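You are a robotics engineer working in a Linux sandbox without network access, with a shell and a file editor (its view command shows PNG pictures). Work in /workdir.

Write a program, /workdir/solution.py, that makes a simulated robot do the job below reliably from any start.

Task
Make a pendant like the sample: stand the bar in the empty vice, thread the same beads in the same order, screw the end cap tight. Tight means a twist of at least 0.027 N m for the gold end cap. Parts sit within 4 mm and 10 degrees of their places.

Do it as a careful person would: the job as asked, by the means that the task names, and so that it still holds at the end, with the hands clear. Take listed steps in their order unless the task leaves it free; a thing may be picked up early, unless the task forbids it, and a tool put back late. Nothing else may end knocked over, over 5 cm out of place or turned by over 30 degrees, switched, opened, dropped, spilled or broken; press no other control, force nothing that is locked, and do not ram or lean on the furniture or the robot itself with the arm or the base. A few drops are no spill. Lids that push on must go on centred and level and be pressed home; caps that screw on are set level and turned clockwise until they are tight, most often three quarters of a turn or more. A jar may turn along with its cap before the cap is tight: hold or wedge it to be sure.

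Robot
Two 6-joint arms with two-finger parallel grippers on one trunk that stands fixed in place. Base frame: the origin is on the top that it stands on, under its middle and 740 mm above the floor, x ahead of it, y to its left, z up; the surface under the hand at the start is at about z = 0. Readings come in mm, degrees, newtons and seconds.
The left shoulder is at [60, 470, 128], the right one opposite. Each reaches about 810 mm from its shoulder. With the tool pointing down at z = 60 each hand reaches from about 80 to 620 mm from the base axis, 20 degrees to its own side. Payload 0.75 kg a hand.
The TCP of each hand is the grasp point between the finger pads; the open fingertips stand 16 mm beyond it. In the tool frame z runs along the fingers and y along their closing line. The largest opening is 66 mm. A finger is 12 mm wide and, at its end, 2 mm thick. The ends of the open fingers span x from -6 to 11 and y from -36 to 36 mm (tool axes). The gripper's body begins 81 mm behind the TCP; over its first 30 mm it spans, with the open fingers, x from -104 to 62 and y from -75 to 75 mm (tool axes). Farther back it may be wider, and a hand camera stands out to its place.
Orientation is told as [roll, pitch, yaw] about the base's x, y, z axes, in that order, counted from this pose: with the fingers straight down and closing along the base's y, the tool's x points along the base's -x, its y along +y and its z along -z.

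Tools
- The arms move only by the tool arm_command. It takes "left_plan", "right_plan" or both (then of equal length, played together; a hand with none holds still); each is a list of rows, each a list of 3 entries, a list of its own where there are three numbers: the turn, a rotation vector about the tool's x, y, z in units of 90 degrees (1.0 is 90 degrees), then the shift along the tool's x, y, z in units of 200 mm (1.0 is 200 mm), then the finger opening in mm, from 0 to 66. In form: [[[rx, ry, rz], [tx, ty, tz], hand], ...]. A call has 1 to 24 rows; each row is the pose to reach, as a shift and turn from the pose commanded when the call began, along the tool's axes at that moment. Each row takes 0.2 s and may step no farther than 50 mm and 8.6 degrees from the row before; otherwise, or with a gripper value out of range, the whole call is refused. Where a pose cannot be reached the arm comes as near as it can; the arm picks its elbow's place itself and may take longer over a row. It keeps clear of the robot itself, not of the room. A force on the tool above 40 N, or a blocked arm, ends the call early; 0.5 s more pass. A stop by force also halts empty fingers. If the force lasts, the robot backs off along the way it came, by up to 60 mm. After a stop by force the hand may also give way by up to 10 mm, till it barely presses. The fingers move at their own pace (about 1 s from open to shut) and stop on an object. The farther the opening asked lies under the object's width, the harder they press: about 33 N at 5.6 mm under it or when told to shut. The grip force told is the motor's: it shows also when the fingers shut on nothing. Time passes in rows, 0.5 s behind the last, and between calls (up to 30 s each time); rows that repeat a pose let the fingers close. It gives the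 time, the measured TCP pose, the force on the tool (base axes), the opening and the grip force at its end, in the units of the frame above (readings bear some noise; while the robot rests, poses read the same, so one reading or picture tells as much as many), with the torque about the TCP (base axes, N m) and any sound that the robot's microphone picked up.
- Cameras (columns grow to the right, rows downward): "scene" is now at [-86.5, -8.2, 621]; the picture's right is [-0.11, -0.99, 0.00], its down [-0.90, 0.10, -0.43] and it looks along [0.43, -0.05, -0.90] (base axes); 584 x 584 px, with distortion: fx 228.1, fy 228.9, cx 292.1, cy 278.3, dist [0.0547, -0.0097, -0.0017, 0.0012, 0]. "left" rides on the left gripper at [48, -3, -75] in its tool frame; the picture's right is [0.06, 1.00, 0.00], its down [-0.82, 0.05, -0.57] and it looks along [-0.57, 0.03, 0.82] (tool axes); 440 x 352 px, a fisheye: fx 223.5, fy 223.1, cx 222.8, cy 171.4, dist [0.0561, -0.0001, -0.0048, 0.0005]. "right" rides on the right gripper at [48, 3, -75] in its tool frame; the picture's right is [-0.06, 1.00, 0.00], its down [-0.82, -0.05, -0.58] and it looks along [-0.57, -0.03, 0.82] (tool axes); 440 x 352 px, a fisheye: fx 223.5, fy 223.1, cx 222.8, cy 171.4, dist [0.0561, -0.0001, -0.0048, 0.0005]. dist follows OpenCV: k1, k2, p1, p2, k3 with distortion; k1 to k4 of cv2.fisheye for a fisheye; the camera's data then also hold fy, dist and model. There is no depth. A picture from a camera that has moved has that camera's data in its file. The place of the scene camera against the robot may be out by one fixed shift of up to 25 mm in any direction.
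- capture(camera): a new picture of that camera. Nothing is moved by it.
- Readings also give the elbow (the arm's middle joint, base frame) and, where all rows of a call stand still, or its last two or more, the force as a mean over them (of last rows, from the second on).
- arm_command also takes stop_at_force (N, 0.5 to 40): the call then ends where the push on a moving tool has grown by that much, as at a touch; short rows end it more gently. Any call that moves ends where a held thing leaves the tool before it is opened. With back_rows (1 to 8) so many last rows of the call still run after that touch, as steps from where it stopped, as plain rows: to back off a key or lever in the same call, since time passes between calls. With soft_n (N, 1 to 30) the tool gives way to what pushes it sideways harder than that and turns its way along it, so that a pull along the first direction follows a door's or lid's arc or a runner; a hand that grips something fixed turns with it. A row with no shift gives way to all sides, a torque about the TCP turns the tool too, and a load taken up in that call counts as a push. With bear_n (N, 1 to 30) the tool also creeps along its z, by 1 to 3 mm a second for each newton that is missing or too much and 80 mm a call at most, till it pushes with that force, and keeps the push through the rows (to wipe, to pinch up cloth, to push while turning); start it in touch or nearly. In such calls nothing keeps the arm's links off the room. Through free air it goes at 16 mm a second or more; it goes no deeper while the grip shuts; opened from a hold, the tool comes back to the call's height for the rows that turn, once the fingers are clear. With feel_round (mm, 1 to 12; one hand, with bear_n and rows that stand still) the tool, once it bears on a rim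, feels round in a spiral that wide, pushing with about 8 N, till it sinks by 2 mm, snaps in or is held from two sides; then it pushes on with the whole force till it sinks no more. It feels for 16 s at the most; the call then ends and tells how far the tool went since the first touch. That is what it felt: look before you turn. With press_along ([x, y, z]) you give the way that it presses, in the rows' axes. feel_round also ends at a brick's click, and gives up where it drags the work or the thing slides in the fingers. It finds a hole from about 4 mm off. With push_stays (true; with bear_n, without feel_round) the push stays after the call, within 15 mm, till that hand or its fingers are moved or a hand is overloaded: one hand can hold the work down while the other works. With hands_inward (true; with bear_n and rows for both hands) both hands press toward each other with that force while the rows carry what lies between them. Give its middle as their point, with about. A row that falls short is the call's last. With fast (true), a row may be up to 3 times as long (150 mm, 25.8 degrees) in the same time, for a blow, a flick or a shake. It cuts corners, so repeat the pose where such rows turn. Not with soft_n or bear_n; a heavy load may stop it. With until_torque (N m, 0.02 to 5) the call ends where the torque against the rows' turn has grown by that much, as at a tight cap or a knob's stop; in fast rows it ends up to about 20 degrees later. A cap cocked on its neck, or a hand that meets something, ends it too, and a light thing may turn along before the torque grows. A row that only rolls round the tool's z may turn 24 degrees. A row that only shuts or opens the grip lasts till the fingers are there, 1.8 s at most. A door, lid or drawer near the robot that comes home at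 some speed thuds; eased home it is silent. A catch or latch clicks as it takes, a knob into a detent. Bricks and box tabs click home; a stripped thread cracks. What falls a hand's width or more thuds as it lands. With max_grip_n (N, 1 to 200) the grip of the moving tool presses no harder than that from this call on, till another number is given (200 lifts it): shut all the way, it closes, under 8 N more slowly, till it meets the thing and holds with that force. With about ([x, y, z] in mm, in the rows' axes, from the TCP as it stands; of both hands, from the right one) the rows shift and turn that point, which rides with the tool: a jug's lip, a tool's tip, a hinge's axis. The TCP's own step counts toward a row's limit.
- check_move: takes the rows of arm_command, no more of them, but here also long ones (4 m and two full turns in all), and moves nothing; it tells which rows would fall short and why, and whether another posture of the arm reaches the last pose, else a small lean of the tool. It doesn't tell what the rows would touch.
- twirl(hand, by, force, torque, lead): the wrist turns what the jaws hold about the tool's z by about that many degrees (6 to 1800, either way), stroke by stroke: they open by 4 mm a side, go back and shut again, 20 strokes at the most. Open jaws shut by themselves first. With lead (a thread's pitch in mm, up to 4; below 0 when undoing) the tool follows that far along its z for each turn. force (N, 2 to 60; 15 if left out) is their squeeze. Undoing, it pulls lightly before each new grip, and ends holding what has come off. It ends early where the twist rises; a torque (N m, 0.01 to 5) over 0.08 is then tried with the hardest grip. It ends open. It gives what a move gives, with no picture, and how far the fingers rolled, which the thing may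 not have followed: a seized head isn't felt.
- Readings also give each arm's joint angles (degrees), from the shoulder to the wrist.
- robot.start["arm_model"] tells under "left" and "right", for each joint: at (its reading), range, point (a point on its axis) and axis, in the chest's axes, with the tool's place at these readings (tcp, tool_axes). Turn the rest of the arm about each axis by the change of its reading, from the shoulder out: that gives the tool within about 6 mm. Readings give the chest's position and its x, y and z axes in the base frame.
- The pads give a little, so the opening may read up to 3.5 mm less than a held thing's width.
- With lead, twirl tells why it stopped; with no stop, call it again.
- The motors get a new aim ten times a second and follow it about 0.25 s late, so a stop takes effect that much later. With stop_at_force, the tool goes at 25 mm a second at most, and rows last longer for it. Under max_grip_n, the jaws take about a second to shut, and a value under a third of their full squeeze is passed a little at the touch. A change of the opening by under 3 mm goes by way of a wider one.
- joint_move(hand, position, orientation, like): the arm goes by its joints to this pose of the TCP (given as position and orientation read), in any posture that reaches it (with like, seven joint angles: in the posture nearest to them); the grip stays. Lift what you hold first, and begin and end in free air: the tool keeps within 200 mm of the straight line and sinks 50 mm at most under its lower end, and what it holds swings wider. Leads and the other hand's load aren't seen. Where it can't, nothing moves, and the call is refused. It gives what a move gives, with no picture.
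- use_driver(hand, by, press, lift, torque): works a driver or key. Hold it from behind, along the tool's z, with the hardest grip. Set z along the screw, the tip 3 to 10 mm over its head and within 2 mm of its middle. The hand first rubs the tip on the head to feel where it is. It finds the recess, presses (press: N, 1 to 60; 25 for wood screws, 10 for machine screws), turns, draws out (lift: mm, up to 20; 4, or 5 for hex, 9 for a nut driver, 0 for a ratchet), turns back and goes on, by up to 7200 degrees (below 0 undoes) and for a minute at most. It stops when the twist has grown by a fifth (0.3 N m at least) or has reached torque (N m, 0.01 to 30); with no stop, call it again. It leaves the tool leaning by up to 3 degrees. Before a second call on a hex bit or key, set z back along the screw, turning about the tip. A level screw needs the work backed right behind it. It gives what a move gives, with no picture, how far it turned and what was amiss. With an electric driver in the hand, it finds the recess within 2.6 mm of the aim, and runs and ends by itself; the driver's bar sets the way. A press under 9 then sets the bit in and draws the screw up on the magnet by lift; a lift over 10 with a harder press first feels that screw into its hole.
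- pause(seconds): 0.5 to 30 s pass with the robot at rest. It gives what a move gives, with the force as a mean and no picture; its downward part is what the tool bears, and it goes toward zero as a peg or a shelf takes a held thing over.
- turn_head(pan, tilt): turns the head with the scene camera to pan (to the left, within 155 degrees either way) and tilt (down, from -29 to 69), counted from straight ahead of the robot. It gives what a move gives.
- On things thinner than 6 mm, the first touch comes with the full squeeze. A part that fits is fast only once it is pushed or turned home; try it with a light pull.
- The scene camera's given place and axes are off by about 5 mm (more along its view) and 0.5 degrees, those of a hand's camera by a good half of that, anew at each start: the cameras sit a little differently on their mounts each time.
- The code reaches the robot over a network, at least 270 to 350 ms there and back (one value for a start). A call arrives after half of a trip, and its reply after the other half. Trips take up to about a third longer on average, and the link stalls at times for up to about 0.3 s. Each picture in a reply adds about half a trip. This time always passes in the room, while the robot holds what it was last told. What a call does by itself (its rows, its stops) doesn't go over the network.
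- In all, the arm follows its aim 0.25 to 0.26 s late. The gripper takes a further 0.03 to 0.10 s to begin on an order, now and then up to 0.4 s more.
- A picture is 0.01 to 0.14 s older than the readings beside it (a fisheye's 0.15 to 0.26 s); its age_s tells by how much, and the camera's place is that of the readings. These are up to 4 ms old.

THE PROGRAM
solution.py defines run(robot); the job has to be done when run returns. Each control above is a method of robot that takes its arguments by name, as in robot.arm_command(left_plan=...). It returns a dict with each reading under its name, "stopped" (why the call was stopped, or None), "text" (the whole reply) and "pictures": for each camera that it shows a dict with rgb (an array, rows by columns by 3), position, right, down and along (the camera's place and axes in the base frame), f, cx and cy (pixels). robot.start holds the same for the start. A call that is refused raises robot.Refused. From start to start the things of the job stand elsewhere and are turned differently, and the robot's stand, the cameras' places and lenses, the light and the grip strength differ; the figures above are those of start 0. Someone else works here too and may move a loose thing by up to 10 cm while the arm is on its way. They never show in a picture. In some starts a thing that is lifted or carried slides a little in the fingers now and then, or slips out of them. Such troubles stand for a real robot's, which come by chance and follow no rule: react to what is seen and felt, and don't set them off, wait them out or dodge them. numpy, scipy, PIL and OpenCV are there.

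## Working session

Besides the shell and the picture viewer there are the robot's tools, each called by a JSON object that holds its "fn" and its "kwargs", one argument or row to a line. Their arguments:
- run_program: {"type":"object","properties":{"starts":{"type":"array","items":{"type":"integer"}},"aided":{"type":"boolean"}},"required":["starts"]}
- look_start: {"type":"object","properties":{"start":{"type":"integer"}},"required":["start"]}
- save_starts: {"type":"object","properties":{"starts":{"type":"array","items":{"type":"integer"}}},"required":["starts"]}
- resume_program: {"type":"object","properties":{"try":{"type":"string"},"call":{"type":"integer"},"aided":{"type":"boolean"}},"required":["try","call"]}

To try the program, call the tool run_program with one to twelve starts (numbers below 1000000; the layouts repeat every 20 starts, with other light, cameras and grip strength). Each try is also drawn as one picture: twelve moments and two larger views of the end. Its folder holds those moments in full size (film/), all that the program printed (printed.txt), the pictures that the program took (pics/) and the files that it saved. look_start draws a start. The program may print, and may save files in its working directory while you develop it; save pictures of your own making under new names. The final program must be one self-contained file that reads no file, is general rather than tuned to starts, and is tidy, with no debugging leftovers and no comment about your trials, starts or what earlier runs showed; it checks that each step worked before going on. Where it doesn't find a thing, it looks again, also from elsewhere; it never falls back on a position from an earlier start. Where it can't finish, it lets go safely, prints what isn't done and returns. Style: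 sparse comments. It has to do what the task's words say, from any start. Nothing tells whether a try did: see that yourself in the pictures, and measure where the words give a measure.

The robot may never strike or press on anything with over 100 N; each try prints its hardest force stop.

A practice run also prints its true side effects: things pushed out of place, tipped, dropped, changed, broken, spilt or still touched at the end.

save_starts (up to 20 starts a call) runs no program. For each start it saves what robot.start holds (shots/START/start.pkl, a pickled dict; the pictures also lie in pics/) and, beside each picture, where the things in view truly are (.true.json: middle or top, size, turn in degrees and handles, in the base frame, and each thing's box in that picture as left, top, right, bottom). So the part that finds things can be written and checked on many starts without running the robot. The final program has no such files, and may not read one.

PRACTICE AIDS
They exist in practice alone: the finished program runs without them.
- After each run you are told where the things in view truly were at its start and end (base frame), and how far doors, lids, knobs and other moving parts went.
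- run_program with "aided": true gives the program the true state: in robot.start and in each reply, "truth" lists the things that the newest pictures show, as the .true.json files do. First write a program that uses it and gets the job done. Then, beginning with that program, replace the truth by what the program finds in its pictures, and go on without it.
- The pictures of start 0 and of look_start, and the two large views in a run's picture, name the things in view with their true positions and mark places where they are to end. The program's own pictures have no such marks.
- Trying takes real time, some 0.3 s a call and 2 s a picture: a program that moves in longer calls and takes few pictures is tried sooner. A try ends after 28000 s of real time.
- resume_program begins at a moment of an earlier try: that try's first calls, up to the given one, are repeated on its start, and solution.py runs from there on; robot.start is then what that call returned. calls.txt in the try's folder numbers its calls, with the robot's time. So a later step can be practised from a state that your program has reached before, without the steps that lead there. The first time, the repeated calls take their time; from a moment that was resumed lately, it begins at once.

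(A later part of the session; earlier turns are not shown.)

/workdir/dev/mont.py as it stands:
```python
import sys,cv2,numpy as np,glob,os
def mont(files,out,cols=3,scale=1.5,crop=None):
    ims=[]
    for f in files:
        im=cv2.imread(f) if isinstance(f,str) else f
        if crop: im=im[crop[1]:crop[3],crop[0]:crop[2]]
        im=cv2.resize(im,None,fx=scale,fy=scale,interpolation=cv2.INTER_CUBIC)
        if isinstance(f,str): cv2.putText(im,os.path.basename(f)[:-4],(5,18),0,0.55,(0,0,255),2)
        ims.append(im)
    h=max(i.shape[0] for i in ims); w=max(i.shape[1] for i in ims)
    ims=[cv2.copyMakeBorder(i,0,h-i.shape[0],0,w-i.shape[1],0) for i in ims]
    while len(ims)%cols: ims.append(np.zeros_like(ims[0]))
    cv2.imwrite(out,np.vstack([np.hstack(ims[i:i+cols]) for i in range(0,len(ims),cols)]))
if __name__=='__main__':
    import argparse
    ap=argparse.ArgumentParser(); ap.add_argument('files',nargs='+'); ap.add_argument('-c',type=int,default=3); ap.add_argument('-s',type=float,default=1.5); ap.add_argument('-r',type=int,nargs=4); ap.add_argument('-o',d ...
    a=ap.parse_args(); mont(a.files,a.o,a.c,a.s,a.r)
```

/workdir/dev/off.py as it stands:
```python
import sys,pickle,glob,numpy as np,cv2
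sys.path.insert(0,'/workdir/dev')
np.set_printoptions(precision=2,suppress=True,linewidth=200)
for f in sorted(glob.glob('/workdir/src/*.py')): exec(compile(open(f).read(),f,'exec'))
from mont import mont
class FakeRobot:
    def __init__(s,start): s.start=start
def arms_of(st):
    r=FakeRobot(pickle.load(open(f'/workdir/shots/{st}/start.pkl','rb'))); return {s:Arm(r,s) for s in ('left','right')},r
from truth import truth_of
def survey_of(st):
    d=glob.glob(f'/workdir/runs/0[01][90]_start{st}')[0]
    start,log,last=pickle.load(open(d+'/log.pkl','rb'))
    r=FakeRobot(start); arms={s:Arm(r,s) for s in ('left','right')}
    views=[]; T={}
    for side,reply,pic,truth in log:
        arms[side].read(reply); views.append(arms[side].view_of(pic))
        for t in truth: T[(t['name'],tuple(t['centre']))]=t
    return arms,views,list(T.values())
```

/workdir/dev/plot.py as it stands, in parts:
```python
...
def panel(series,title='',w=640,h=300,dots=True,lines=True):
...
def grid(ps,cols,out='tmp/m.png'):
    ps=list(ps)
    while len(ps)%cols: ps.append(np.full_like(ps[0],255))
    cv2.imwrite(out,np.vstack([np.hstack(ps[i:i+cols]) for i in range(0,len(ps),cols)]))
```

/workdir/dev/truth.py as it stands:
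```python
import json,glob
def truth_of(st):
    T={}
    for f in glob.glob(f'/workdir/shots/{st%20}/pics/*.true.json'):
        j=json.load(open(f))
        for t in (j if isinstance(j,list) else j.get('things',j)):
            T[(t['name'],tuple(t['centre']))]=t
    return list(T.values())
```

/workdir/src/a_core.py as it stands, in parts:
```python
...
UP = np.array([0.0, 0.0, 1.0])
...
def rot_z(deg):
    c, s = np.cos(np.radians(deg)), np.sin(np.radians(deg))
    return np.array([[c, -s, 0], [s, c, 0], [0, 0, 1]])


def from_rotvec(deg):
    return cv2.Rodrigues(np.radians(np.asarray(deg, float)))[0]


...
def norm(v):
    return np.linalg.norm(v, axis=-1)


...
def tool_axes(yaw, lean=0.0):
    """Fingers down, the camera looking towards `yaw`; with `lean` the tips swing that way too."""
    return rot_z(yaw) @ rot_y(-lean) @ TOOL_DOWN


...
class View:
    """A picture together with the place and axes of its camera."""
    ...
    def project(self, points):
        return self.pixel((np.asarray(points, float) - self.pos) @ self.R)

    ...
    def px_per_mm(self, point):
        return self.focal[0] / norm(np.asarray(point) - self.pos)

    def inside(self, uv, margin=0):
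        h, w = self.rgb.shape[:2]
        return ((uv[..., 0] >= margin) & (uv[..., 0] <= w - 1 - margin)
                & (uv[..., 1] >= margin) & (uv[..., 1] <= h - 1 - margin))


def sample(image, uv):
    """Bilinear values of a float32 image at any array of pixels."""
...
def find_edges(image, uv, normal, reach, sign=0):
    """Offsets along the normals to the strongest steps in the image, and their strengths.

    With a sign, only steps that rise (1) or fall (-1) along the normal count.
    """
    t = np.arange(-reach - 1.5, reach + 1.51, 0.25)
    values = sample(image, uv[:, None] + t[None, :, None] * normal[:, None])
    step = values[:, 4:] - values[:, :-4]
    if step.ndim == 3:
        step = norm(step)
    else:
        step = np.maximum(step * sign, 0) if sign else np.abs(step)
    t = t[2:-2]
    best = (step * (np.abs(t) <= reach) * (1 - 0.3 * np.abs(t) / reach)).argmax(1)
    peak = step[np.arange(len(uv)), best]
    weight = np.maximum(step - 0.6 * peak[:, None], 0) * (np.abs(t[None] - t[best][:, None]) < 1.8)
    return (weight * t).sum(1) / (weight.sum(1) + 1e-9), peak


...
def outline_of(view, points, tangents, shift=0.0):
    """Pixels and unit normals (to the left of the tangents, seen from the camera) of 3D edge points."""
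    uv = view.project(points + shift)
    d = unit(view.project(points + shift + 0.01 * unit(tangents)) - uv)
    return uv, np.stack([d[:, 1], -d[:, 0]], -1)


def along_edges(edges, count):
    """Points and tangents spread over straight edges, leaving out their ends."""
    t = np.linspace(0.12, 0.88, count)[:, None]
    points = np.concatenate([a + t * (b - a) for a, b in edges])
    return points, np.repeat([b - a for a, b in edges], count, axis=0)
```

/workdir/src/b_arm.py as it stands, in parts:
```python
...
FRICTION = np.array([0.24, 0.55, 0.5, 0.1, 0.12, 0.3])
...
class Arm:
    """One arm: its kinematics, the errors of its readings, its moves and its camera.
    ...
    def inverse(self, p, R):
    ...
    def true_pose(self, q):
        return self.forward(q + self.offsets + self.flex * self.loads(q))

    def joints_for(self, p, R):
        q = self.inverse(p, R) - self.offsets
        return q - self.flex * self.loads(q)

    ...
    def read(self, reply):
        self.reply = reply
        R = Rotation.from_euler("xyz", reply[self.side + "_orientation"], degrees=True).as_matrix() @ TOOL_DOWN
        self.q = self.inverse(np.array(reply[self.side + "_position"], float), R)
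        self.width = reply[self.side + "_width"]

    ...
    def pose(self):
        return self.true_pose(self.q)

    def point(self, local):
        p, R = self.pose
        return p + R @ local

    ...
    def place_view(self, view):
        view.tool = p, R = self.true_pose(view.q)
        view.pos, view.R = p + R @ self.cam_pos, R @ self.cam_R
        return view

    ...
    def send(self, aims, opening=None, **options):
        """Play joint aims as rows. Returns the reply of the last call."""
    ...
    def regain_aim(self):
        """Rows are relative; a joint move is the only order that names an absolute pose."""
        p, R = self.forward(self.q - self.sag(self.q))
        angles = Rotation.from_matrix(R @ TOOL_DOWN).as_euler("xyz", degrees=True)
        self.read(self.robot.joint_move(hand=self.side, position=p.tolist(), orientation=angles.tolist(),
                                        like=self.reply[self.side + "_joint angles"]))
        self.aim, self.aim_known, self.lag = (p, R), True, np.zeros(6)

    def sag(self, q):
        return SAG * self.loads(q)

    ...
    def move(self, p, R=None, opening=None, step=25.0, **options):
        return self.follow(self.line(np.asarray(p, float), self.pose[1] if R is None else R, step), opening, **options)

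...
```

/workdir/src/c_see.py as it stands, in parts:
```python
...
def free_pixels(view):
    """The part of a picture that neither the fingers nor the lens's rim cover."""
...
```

View /workdir/tmp/m.png

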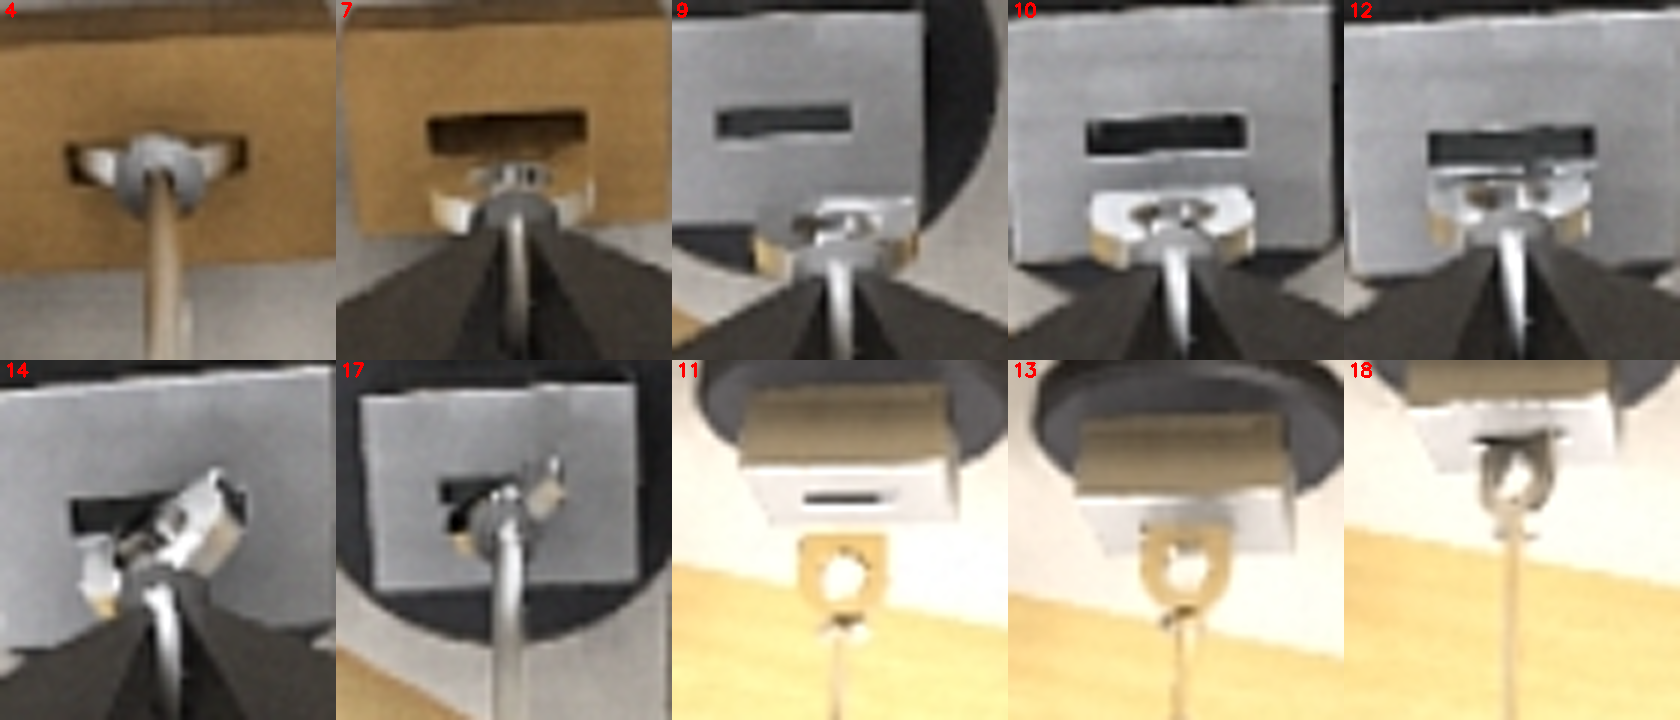

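```bash
cd /workdir && cat >> dev/off.py <<'E'
def lab_of(run):
    D=pickle.load(open(f'/workdir/runs/{run}/log.pkl','rb'))
    r=FakeRobot(D['start']); arms={s:Arm(r,s) for s in ('left','right')}
    for a,c in zip(arms.values(),D['cal']): a.offsets,a.flex,a.cam_pos,a.cam_R,a.white=c
    views=[]
    for tag,side,rgb,q,w,truth,qs in D['log']:
        v=View(D['start']['pictures'][side]); v.rgb=rgb; v.arm,v.q,v.width,v.tag,v.truth=arms[side],q,w,tag,truth
        views.append(arms[side].place_view(v))
    def conv(c):
        z=(c[0]+1j*c[1])*D['m'][0]+D['m'][1]; return np.array([z.real,z.imag,c[2]])
    return arms,views,conv
def overlay(v,uvs,centre,half=50,s=4,cols=((0,0,255),(0,255,0),(255,0,0),(0,255,255),(255,0,255)),text=None):
    c=np.round(centre).astype(int); pad=cv2.copyMakeBorder(np.ascontiguousarray(v.rgb[...,::-1]),300,300,300,300,0)
    c=np.clip(c,-200,600)
    im=cv2.resize(pad[c[1]+300-half:c[1]+300+half,c[0]+300-half:c[0]+300+half],None,fx=s,fy=s,interpolation=cv2.INTER_CUBIC)
    for uv,col in zip(uvs,cols*5):
        for p in np.reshape(uv,(-1,2)):
            if np.isfinite(p).all(): cv2.circle(im,tuple(np.round((p-c+half+.5)*s-.5).astype(int).tolist()),1,col,-1)
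    if text: cv2.putText(im,text,(3,14),0,.45,(0,0,255),1,cv2.LINE_AA)
    return im
E
cat > src/e_vice.py <<'E'


# ---------------------------------------------------------------- the vice and the bar

VICE_RADIUS, VICE_FOOT, VICE_TOP = 30.0, 6.0, 24.0
VICE_BLOCK, SLOT = np.array([36.0, 28.0]), np.array([17.0, 4.0])


def fit_edges(views, model, x0, spread, reaches):
    """Fit parameters so that the edges of model(x, view) lie on steps in brightness.

    The model gives points, tangents, the sign of each step (0: either) and a weight (0: hidden).
    Reaches are in mm. Returns the parameters and the share of the points that met an edge.
    """
    x0 = np.array(x0, float)
    x, share = x0.copy(), 0.0
    for reach in reaches:
        sights, visible = [], 0
        for view in views:
            points, tangents, signs, weight = model(x, view)
            uv, normal = outline_of(view, points, tangents)
            pixels = max(1.5, reach * view.px_per_mm(points[0]))
            weight = weight * view.inside(uv, 3) * np.all(
                [sample(free_pixels(view), uv + k * normal) > 0.9 for k in (-2, 2)], axis=0)
            offset, strength = find_edges(brightness(view), uv, normal, pixels, signs)
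            use = (weight > 0) & (strength > 0.03)
            visible += (weight > 0).sum()
            sights.append((view, use, (uv + normal * offset[:, None])[use], normal[use], weight[use]))
        weights = np.concatenate([s[-1] for s in sights])
        if len(weights) < len(x) + 6:
            return x, 0.0

        def gaps(y):
            return np.concatenate([((view.project(model(y, view)[0][use]) - target) * normal).sum(1)
                                   for view, use, target, normal, _ in sights])

        def misfit(y):
            d = gaps(y) / max(0.3, reach / 6)
            return np.r_[weights * d / (1 + d * d / 2) ** 0.45, 2 * (y - x0) / spread]

        x = least_squares(misfit, x, x_scale=np.minimum(spread, 1.0), max_nfev=10, ftol=1e-3).x
        share = (np.abs(gaps(x)) < 0.7).sum() / visible
    return x, share


def brightness(view):
    if not hasattr(view, "light"):
        view.light = cv2.GaussianBlur((view.rgb.astype(np.float32).mean(2) / 255) ** 1.5, (0, 0), 0.5)
    return view.light


def rectangle(size, z, counts):
    """Points and anticlockwise tangents on a level rectangle."""
    corners = np.array([[1, 1, 0], [-1, 1, 0], [-1, -1, 0], [1, -1, 0]]) * np.r_[size / 2, 0] + UP * z
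    sides = [along_edges([(corners[k], corners[(k + 1) % 4])], counts[k % 2]) for k in range(4)]
    return [np.concatenate(part) for part in zip(*sides)]


def vice_axes(x):
    return from_rotvec([x[4], x[5], 0]) @ rot_z(x[3])


def vice_edges(x, view):
    """x: the slot's middle on the block's top, its heading, and the vice's tilt about x and y."""
    R = vice_axes(x)
    eye = R.T @ (view.pos - x[:3]) + UP * VICE_TOP
    t = np.radians(np.arange(0, 360, 9))
    out = np.c_[np.cos(t), np.sin(t), 0 * t]
    far = out @ eye < VICE_RADIUS
    rim = out * VICE_RADIUS + UP * VICE_FOOT * far[:, None]
    past = rim + (eye - rim) * ((np.linspace(VICE_FOOT, VICE_TOP, 5)[:, None] - rim[:, 2]) / (eye - rim)[:, 2])[..., None]
    hidden = (np.abs(past[..., :2]) < VICE_BLOCK / 2 + 1.5).all(-1).any(0)
    top, slot = rectangle(VICE_BLOCK, VICE_TOP, (8, 7)), rectangle(SLOT, VICE_TOP, (7, 2))
    points, tangents = np.r_[rim, top[0], slot[0]], np.r_[np.cross(UP, out), top[1], slot[1]]
    signs = np.r_[np.full(len(rim), -1), np.zeros(len(top[0])), np.full(len(slot[0]), -1)]
    weight = np.r_[0.6 * ~hidden, np.ones(len(top[0]) + len(slot[0]))]
    return x[:3] + (points - UP * VICE_TOP) @ R.T, tangents @ R.T, signs, weight
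E
python - <<'E'
s=open('src/a_core.py').read()
s=s.replace('''    else:
        step = np.maximum(step * sign, 0) if sign else np.abs(step)
''','''    else:
        sign = np.reshape(sign, (-1, 1))
        step = np.where(sign, np.maximum(step * sign, 0), np.abs(step))
''')
open('src/a_core.py','w').write(s)
E
cat > tmp/t7.py <<'E'
exec(open('dev/off.py').read())
sites=pickle.load(open('tmp/sites.pkl','rb'))
res=[];ims=[]
for st,(site,T,off) in sites.items():
    t=[t for t in T if 'vice' in t['name']][0]
    if t['tilt']>2: continue
    vs=sorted([v for v in site.views if v.inside(v.project(site.vice),30) and sample(free_pixels(v),v.project(site.vice)[None])[0]>.5],key=lambda v:norm(v.pos-site.vice))[:6]
    def model(x,view):
        global VICE_RADIUS,VICE_FOOT,VICE_TOP,VICE_BLOCK,SLOT
        VICE_RADIUS,VICE_FOOT,VICE_TOP=x[6:9]; VICE_BLOCK=x[9:11]; SLOT=x[11:13]
        return vice_edges(x,view)
    x0=np.r_[(t['centre']+off)[:2],t['foot_top_z'][1],t['yaw'],0,0,30,6,24,36,28,17,4]
    x,sh=fit_edges(vs,model,x0,np.array([5,5,3,5,.05,.05,2,3,3,5,5,2,2.]),(4,2,1.5,1.5))
    print(st,len(vs),round(sh,2),(x-x0)[:4],x[6:]); res.append(x[6:])
    for v in vs[:2]: ims.append(overlay(v,[v.project(model(x,v)[0][model(x,v)[3]>0])],v.project(x[:3]),35,3))
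print(np.median(res,0)); mont(ims[:16],'tmp/m.png',8,1)
E
python tmp/t7.py
```

```text
0 6 0.94 [-0.72  0.52 -0.78 -0.03] [29.92  5.34 23.21 35.6  27.55 17.02  4.36]
1 6 0.98 [-0.73 -0.16 -0.24  0.19] [29.85  6.44 23.33 35.53 27.54 17.31  4.5 ]
2 6 0.97 [-1.03  0.04 -0.48  0.26] [29.92  6.   23.61 35.67 27.83 17.01  3.96]
3 6 0.92 [ 0.49 -0.16 -0.64 -0.09] [29.82  5.67 22.89 36.22 27.94 16.87  5.1 ]
5 6 0.97 [-0.16 -0.89 -0.8   0.42] [29.85  6.34 23.66 36.03 27.94 17.06  4.  ]
6 5 0.99 [ 0.93 -0.88  0.3   0.52] [29.78  5.94 23.26 35.86 27.83 16.53  4.04]
8 6 0.98 [ 0.22 -0.12 -0.82  0.21] [29.93  6.01 23.55 35.77 27.82 17.07  4.01]
9 6 0.96 [ 0.06 -0.3  -1.41  0.29] [30.03  5.57 23.09 35.74 27.7  16.92  3.95]
10 6 0.97 [ 1.47 -1.53 -0.7   0.08] [29.84  5.31 23.22 36.3  28.35 16.3   4.  ]
12 6 0.97 [ 1.57 -0.82 -0.45  0.05] [29.76  6.36 23.77 36.   27.71 16.82  4.06]
14 6 0.97 [ 0.36 -0.63 -0.81 -0.17] [29.98  5.85 23.51 35.43 27.66 17.37  3.98]
15 6 0.97 [ 0.77 -0.25 -1.11 -0.35] [29.89  6.32 23.63 35.78 27.68 16.96  4.32]
17 6 0.95 [ 1.09  1.05 -0.4  -0.82] [29.96  5.33 22.86 35.67 27.77 17.11  3.96]
18 6 0.99 [-0.06 -0.47 -0.55 -0.48] [29.85  5.81 23.08 35.52 27.79 16.93  3.77]
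19 6 0.99 [-1.95  0.53 -0.7   0.94] [29.96  5.72 23.4  35.86 27.54 17.08  4.2 ]
[29.89  5.85 23.33 35.77 27.77 17.01  4.01]
```

View /workdir/tmp/m.png

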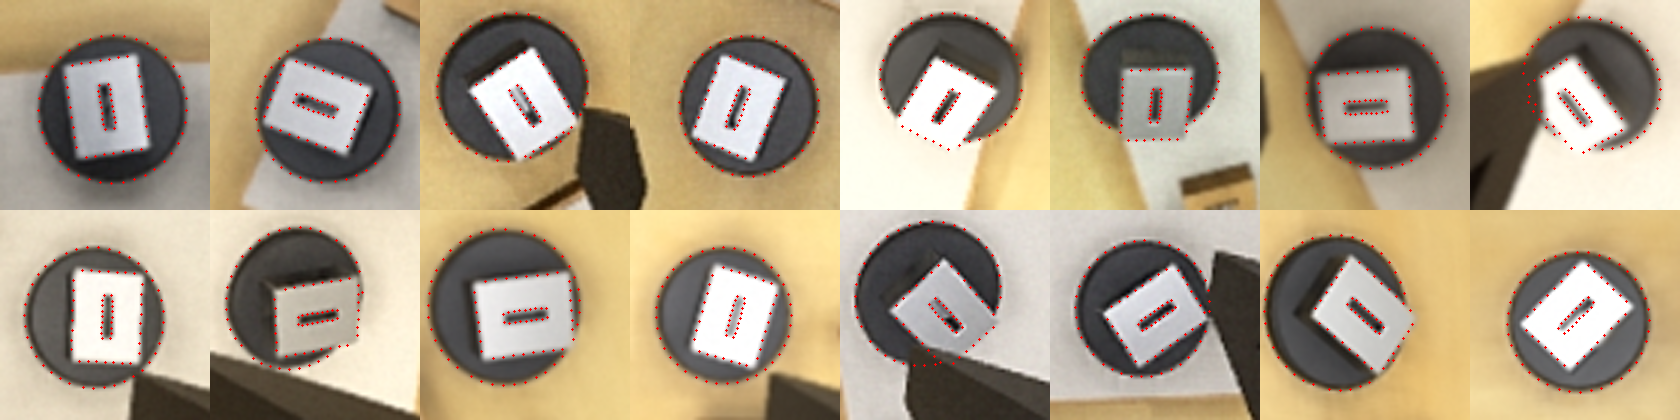

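```bash
cd /workdir && cat > tmp/t8.py <<'E'
exec(open('dev/off.py').read())
from plot import *
log,p,R=pickle.load(open('runs/008_start1/log.pkl','rb'))
aim=np.array([e[1] for e in log]);q=np.array([e[2] for e in log]);pa=np.array([e[3] for e in log]);pr=np.array([e[4] for e in log])
ps=[panel([aim[:,j]-aim[0,j],q[:,j]-q[70,j]],f'joint {j}',900,260) for j in (0,1,2,4)]
ps+=[panel([(pr-pr[70])[:,k] for k in range(3)],'xyz',900,260),panel([(q-aim)[:,j]-(q-aim)[70,j] for j in range(6)],'lag',900,260)]
grid(ps,2)
E
python tmp/t8.py
```

```text
(no output)
```

View /workdir/tmp/m.png

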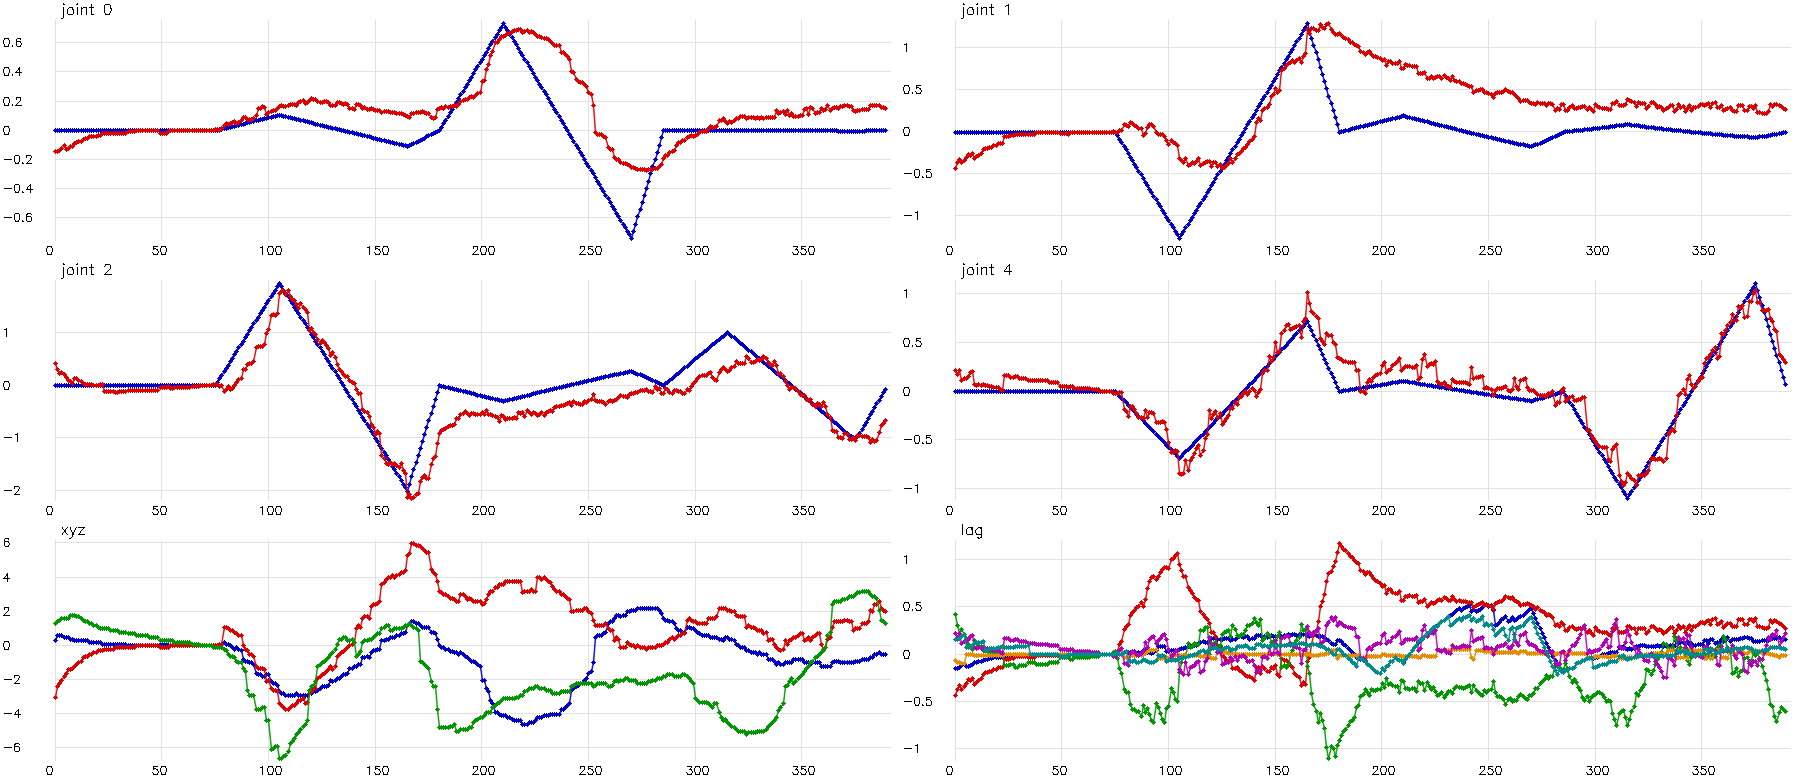

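```bash
cd /workdir && cat > tmp/main.py <<'E'


import pickle
def jac(A, q, local):
    f = lambda q: (lambda p, R: p + R @ local)(*A.true_pose(q))
    return np.array([(f(q + 0.01 * np.eye(6)[j]) - f(q)) / 0.01 for j in range(3)]).T
def run(robot):
    log=[]; A=Arm(robot,'right'); B=Arm(robot,'left'); A.regain_aim(); B.regain_aim(); B.move([260,400,270],tool_axes(-20),step=40)
    rng=np.random.default_rng(1); local=np.array([0,0,16.])
    for trial,(kp,lim,ki) in enumerate([(4,.7,0),(8,.7,0),(8,1.0,0),(8,1.0,.3),(4,1.0,.3),(12,1.3,.3)]*2):
        p=np.array([230,-60,170]) if trial<6 else np.array([150,-230,170])
        p=p+rng.uniform(-30,30,3)*[1,1,.2]; R=tool_axes(rng.uniform(0,120))
        A.move(p+[0,0,25]+rng.uniform(-15,15,3)*[1,1,0],R); A.move(p,R,step=8)
        qg=A.joints_for(p,R); base=A.inverse(*A.aim); base[:3]=(qg-A.sag(qg))[:3]; goal=p+R@local; J=jac(A,qg,local); bias=np.zeros(3)
        L=FRICTION[:3]*lim
        for k in range(40):
            g=goal-UP*max(0,k-22)*0.25
            e=g-A.point(local); dq=np.linalg.solve(J,e); shift=np.linalg.solve(J,g-goal)
            log.append((trial,k,e,A.reply['t'],A.inverse(*A.aim),A.q.copy(),dq))
            u=(kp+1)*dq
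            bias+=ki*dq*(np.abs(u)<L*1.5)
            aim=base.copy(); aim[:3]+=shift-dq+np.clip(u,-L,L)+bias
            A.send([aim])
    pickle.dump(log,open('log.pkl','wb'))
E
cat src/a_core.py src/b_arm.py tmp/main.py > solution.py
```

```text
(no output)
```

{"fn": "run_program", "kwargs": {
  "starts": [1,6],
  "aided": true
}}

```text
start 1: the program ran to its end; ended at 554 s after 507 calls; force stops 0; side effects: none; picture: runs/012_start1/film.png
truly, at the start (base frame, mm): bead vice middle [183.0, -182.0, 12.0], turned -89.0 degrees; pendant bar middle [269.0, 133.0, 57.0], turned 180.0 degrees; silver spacer bead middle [159.0, 44.0, 16.0], turned 0.0 degrees; teal drum bead middle [350.0, 42.0, 6.0], turned -32.0 degrees; purple drum bead middle [154.0, 1.0, 18.0], turned 143.0 degrees; orange drum bead middle [324.0, -22.0, 6.0], turned -175.0 degrees; blue drum bead middle [440.0, -97.0, 6.0], turned -151.0 degrees; silver spacer bead middle [89.0, -53.0, 4.0], turned 83.0 degrees; gold end cap middle [302.0, -98.0, 18.0], turned 74.0 degrees; pink drum bead middle [229.0, -100.0, 18.0], turned 90.0 degrees; green drum bead middle [181.0, -56.0, 18.0], turned 90.0 degrees; sample pendant middle [190.0, 195.0, 64.0], turned 90.0 degrees
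truly, at the end (base frame, mm): bead vice middle [183.0, -182.0, 12.0], turned -89.0 degrees; pendant bar middle [269.0, 133.0, 57.0], turned 180.0 degrees; silver spacer bead middle [159.0, 44.0, 16.0], turned 0.0 degrees; teal drum bead middle [350.0, 42.0, 6.0], turned -32.0 degrees; purple drum bead middle [154.0, 1.0, 18.0], turned 143.0 degrees; orange drum bead middle [324.0, -22.0, 6.0], turned -175.0 degrees; blue drum bead middle [440.0, -97.0, 6.0], turned -151.0 degrees; gold end cap middle [302.0, -98.0, 18.0], turned 74.0 degrees; pink drum bead middle [229.0, -100.0, 18.0], turned 90.0 degrees; green drum bead middle [181.0, -56.0, 18.0], turned 90.0 degrees; sample pendant middle [190.0, 195.0, 64.0], turned 90.0 degrees; beading board middle [229.0, 60.0, 13.0], turned 90.0 degrees

start 6: the program ran to its end; ended at 560 s after 507 calls; force stops 0; side effects: none; picture: runs/012_start6/film.png
truly, at the start (base frame, mm): bead vice middle [102.0, -219.0, 12.0], turned 165.0 degrees; pendant bar middle [269.0, 33.0, 57.0], turned 180.0 degrees; silver spacer bead middle [274.0, -150.0, 16.0], turned 77.0 degrees; teal drum bead middle [426.0, -69.0, 6.0], turned -13.0 degrees; purple drum bead middle [291.0, -45.0, 18.0], turned 88.0 degrees; orange drum bead middle [107.0, -157.0, 6.0], turned 147.0 degrees; blue drum bead middle [221.0, 187.0, 6.0], turned 18.0 degrees; silver spacer bead middle [85.0, -108.0, 4.0], turned -85.0 degrees; gold end cap middle [307.0, -97.0, 18.0], turned 73.0 degrees; pink drum bead middle [229.0, -200.0, 18.0], turned 90.0 degrees; green drum bead middle [181.0, -156.0, 18.0], turned 90.0 degrees; beading board middle [229.0, -40.0, 13.0], turned 90.0 degrees
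truly, at the end (base frame, mm): bead vice middle [102.0, -219.0, 12.0], turned 165.0 degrees; pendant bar middle [269.0, 33.0, 57.0], turned 180.0 degrees; silver spacer bead middle [274.0, -150.0, 16.0], turned 77.0 degrees; teal drum bead middle [426.0, -69.0, 6.0], turned -13.0 degrees; purple drum bead middle [291.0, -45.0, 18.0], turned 88.0 degrees; orange drum bead middle [107.0, -157.0, 6.0], turned 147.0 degrees; blue drum bead middle [221.0, 187.0, 6.0], turned 18.0 degrees; gold end cap middle [307.0, -97.0, 18.0], turned 73.0 degrees; green drum bead middle [181.0, -156.0, 18.0], turned 90.0 degrees; pink drum bead middle [229.0, -200.0, 18.0], turned 90.0 degrees; beading board middle [229.0, -40.0, 13.0], turned 90.0 degrees; sample pendant middle [190.0, 95.0, 64.0], turned 90.0 degrees
```

```bash
cd /workdir && cat > tmp/t8.py <<'E'
exec(open('dev/off.py').read())
from plot import *
import sys
ps=[]
for d in sorted(glob.glob(f'runs/{sys.argv[1]}_start*')):
    log=pickle.load(open(d+'/log.pkl','rb'))
    e=np.array([x[2] for x in log]); print(np.diff([x[3] for x in log])[:5])
    h=len(e)//2
    for sl in (slice(0,h),slice(h,None)):
        ps.append(panel([np.clip(e[sl,k],-3,3) for k in range(3)],d,1800,260,dots=False))
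grid(ps,1)
E
python tmp/t8.py 012
```

```text
[1.  1.  1.  1.1 1. ]
[1.1 1.1 1.  1.1 1. ]
```

View /workdir/tmp/m.png

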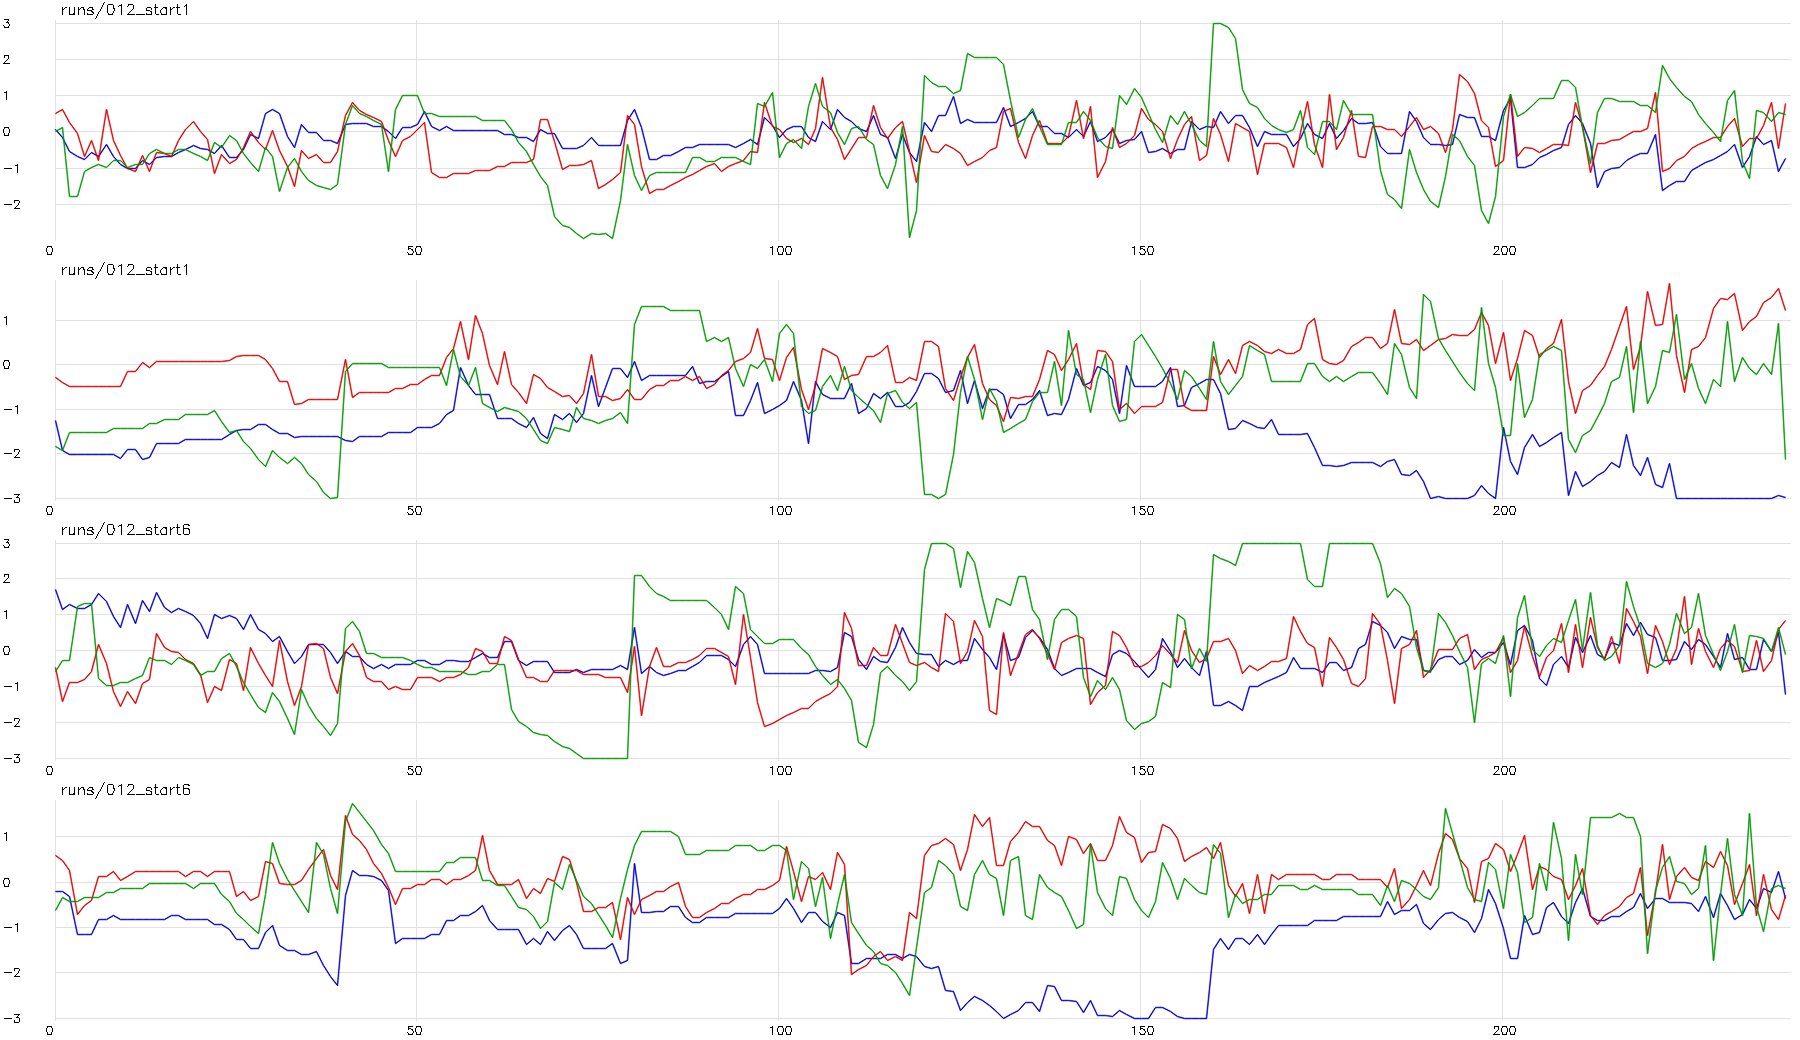

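```bash
cd /workdir && sed -n '20,24p' runs/012_start1/calls.txt | cut -c1-400; cat > tmp/t8.py <<'E'
exec(open('dev/off.py').read())
from plot import *
import sys
arms,r=arms_of(1);A=arms['right']
ps=[]
for d in sorted(glob.glob(f'runs/012_start*')):
    log=pickle.load(open(d+'/log.pkl','rb'))
    aim=np.array([x[4] for x in log]);q=np.array([x[5] for x in log]);sag=np.array([A.sag(x) for x in q])
    ps.append(panel([(aim+sag-q)[:,j] for j in (0,3,4,5)],d+' lag 0 3 4 5',1800,250,dots=False))
    ps.append(panel([(aim+sag-q)[:,j] for j in (1,2)],d+' lag 1 2',1800,200,dots=False))
sl=slice(80,160)
ps.append(panel([q[sl,j]-np.repeat(q[sl,j][::40],40) for j in (0,1,2,4)],'q 0 1 2 4',1800,300))
grid(ps,1)
E
python tmp/t8.py
```

```text
20 25.7 s arm_command
21 26.7 s arm_command
22 27.7 s arm_command
23 28.9 s arm_command
24 30.0 s arm_command
```

View /workdir/tmp/m.png

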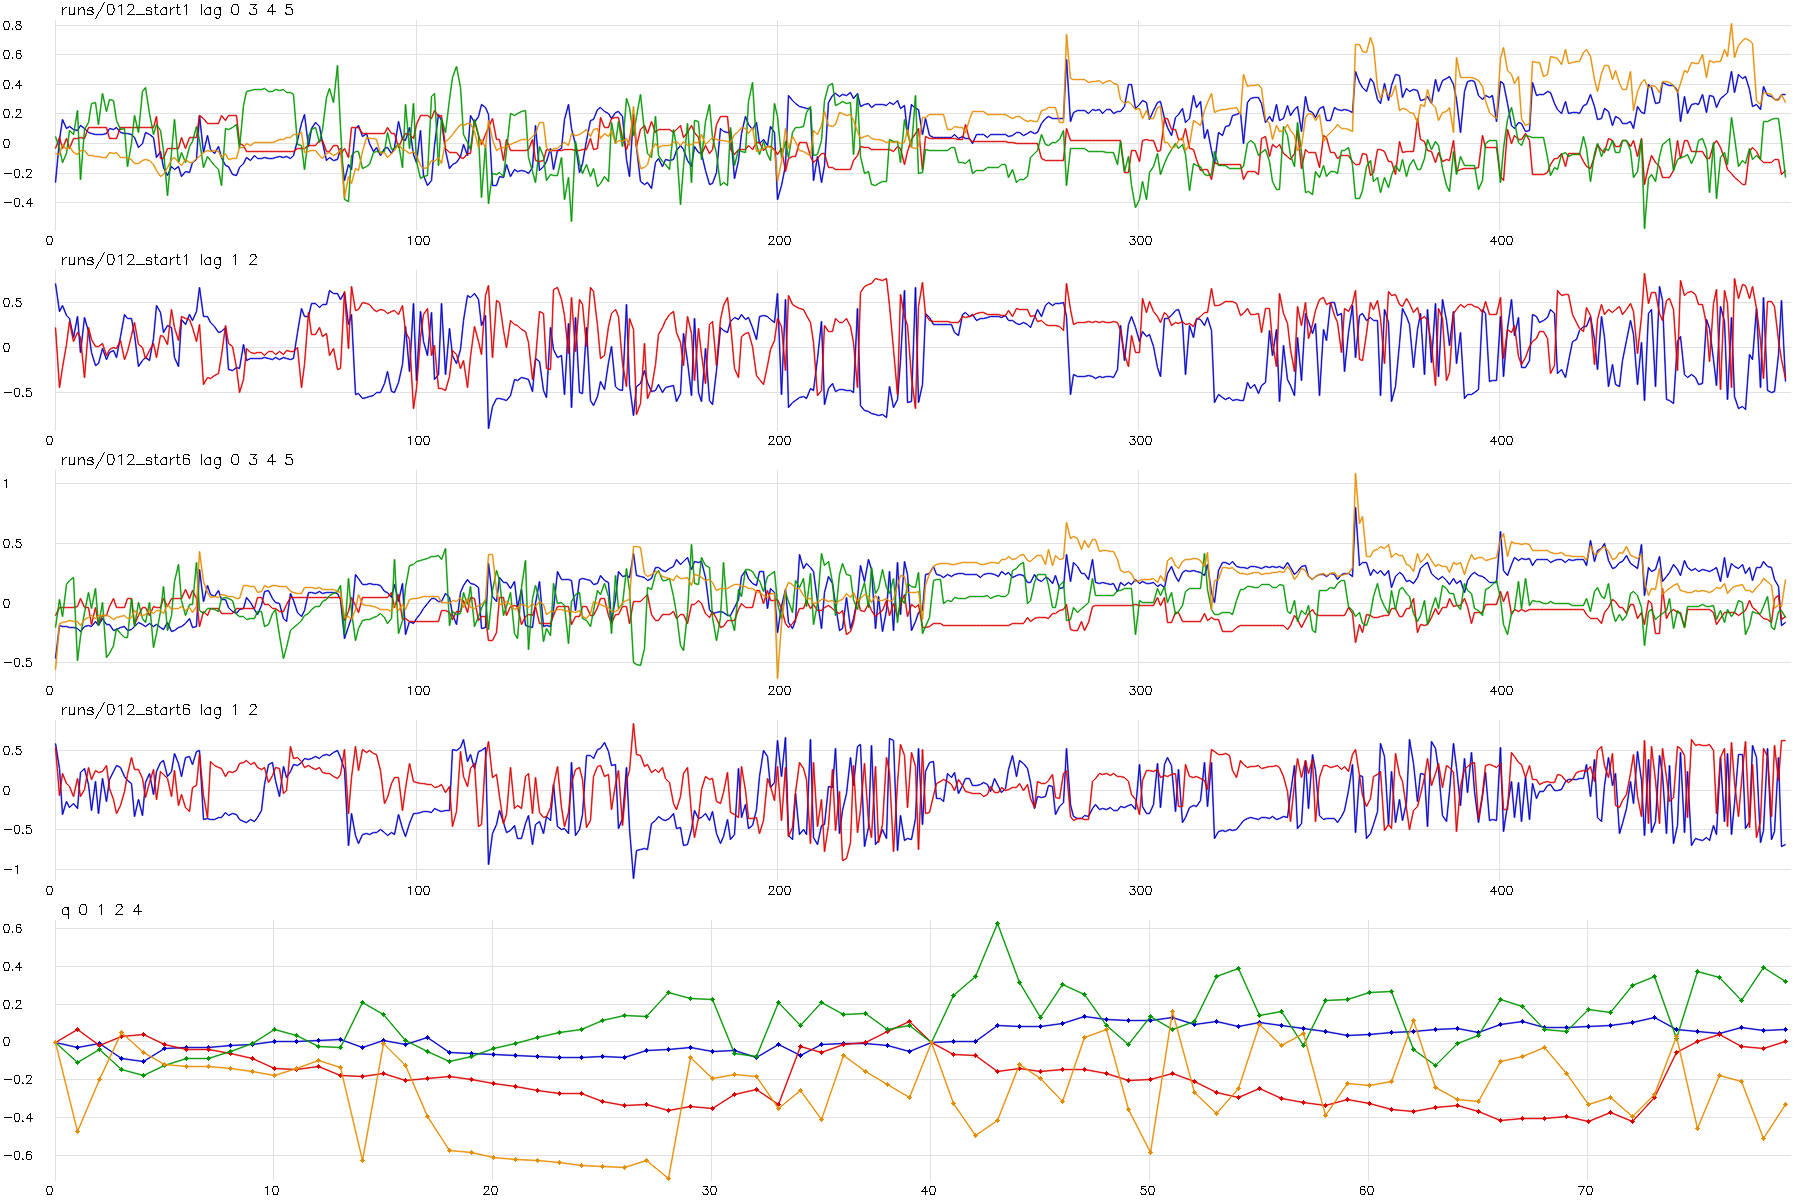

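```bash
cd /workdir && cat > tmp/main.py <<'E'


import pickle
def run(robot):
    log=[]; A=Arm(robot,'right'); B=Arm(robot,'left'); A.regain_aim(); B.regain_aim(); B.move([260,400,270],tool_axes(-20),step=40)
    A.move([230,-60,170],tool_axes(60)); base=A.inverse(*A.aim)
    robot.pause(seconds=25)
    def rec(tag): log.append((tag,A.inverse(*A.aim)-base,A.q.copy(),A.pose[0],A.reply['right_joint angles'],A.reply['right_wrist_force'],A.reply['right_wrist_torque']))
    for j in (0,1,2,4):
        for size,rows in ((.05,1),(.15,1),(.35,1),(.35,8)):
            for k in range(8):
                a=A.inverse(*A.aim); b=base+np.eye(6)[j]*size*(1 if k%2==0 else -1)
                A.send([a+(b-a)*t for t in np.arange(1,rows+1)/rows]); rec((j,size,rows))
            A.send([base]); rec(None); A.send([base]); rec(None)
    pickle.dump(log,open('log.pkl','wb'))
E
cat src/a_core.py src/b_arm.py tmp/main.py > solution.py
```

```text
(no output)
```

{"fn": "run_program", "kwargs": {
  "starts": [1],
  "aided": true
}}

```text
start 1: the program ran to its end; ended at 243 s after 165 calls; force stops 0; side effects: none; picture: runs/013_start1/film.png
truly, at the start (base frame, mm): bead vice middle [183.0, -182.0, 12.0], turned -89.0 degrees; pendant bar middle [269.0, 133.0, 57.0], turned 180.0 degrees; silver spacer bead middle [159.0, 44.0, 16.0], turned 0.0 degrees; teal drum bead middle [350.0, 42.0, 6.0], turned -32.0 degrees; purple drum bead middle [154.0, 1.0, 18.0], turned 143.0 degrees; orange drum bead middle [324.0, -22.0, 6.0], turned -175.0 degrees; blue drum bead middle [440.0, -97.0, 6.0], turned -151.0 degrees; silver spacer bead middle [89.0, -53.0, 4.0], turned 83.0 degrees; gold end cap middle [302.0, -98.0, 18.0], turned 74.0 degrees; pink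 drum bead middle [229.0, -100.0, 18.0], turned 90.0 degrees; green drum bead middle [181.0, -56.0, 18.0], turned 90.0 degrees; sample pendant middle [190.0, 195.0, 64.0], turned 90.0 degrees
truly, at the end (base frame, mm): bead vice middle [183.0, -182.0, 12.0], turned -89.0 degrees; pendant bar middle [269.0, 133.0, 57.0], turned 180.0 degrees; silver spacer bead middle [159.0, 44.0, 16.0], turned 0.0 degrees; teal drum bead middle [350.0, 42.0, 6.0], turned -32.0 degrees; purple drum bead middle [154.0, 1.0, 18.0], turned 143.0 degrees; orange drum bead middle [324.0, -22.0, 6.0], turned -175.0 degrees; blue drum bead middle [440.0, -97.0, 6.0], turned -151.0 degrees; silver spacer bead middle [89.0, -53.0, 4.0], turned 83.0 degrees; gold end cap middle [302.0, -98.0, 18.0], turned 74.0 degrees; pink drum bead middle [229.0, -100.0, 18.0], turned 90.0 degrees; green drum bead middle [181.0, -56.0, 18.0], turned 90.0 degrees; beading board middle [229.0, 60.0, 13.0], turned 90.0 degrees; sample pendant middle [190.0, 195.0, 64.0], turned 90.0 degrees
```

```bash
cd /workdir && cat > tmp/t8.py <<'E'
exec(open('dev/off.py').read())
from plot import *
log=pickle.load(open('runs/013_start1/log.pkl','rb'))
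aim=np.array([x[1] for x in log]);q=np.array([x[2] for x in log]);p=np.array([x[3] for x in log]);F=np.array([x[5] for x in log])
grid([panel([aim[:,j] for j in (0,1,2,4)],'aim 0 1 2 4',1800,200),panel([q[:,j]-q[0,j] for j in (0,1,2,4,3)],'q 0 1 2 4 3',1800,400),panel([p[:,j]-p[0,j] for j in range(3)],'p',1800,300),panel([F[:,j] for j in range(3)],'F',1800,200)],1)
E
python tmp/t8.py
```

```text
(no output)
```

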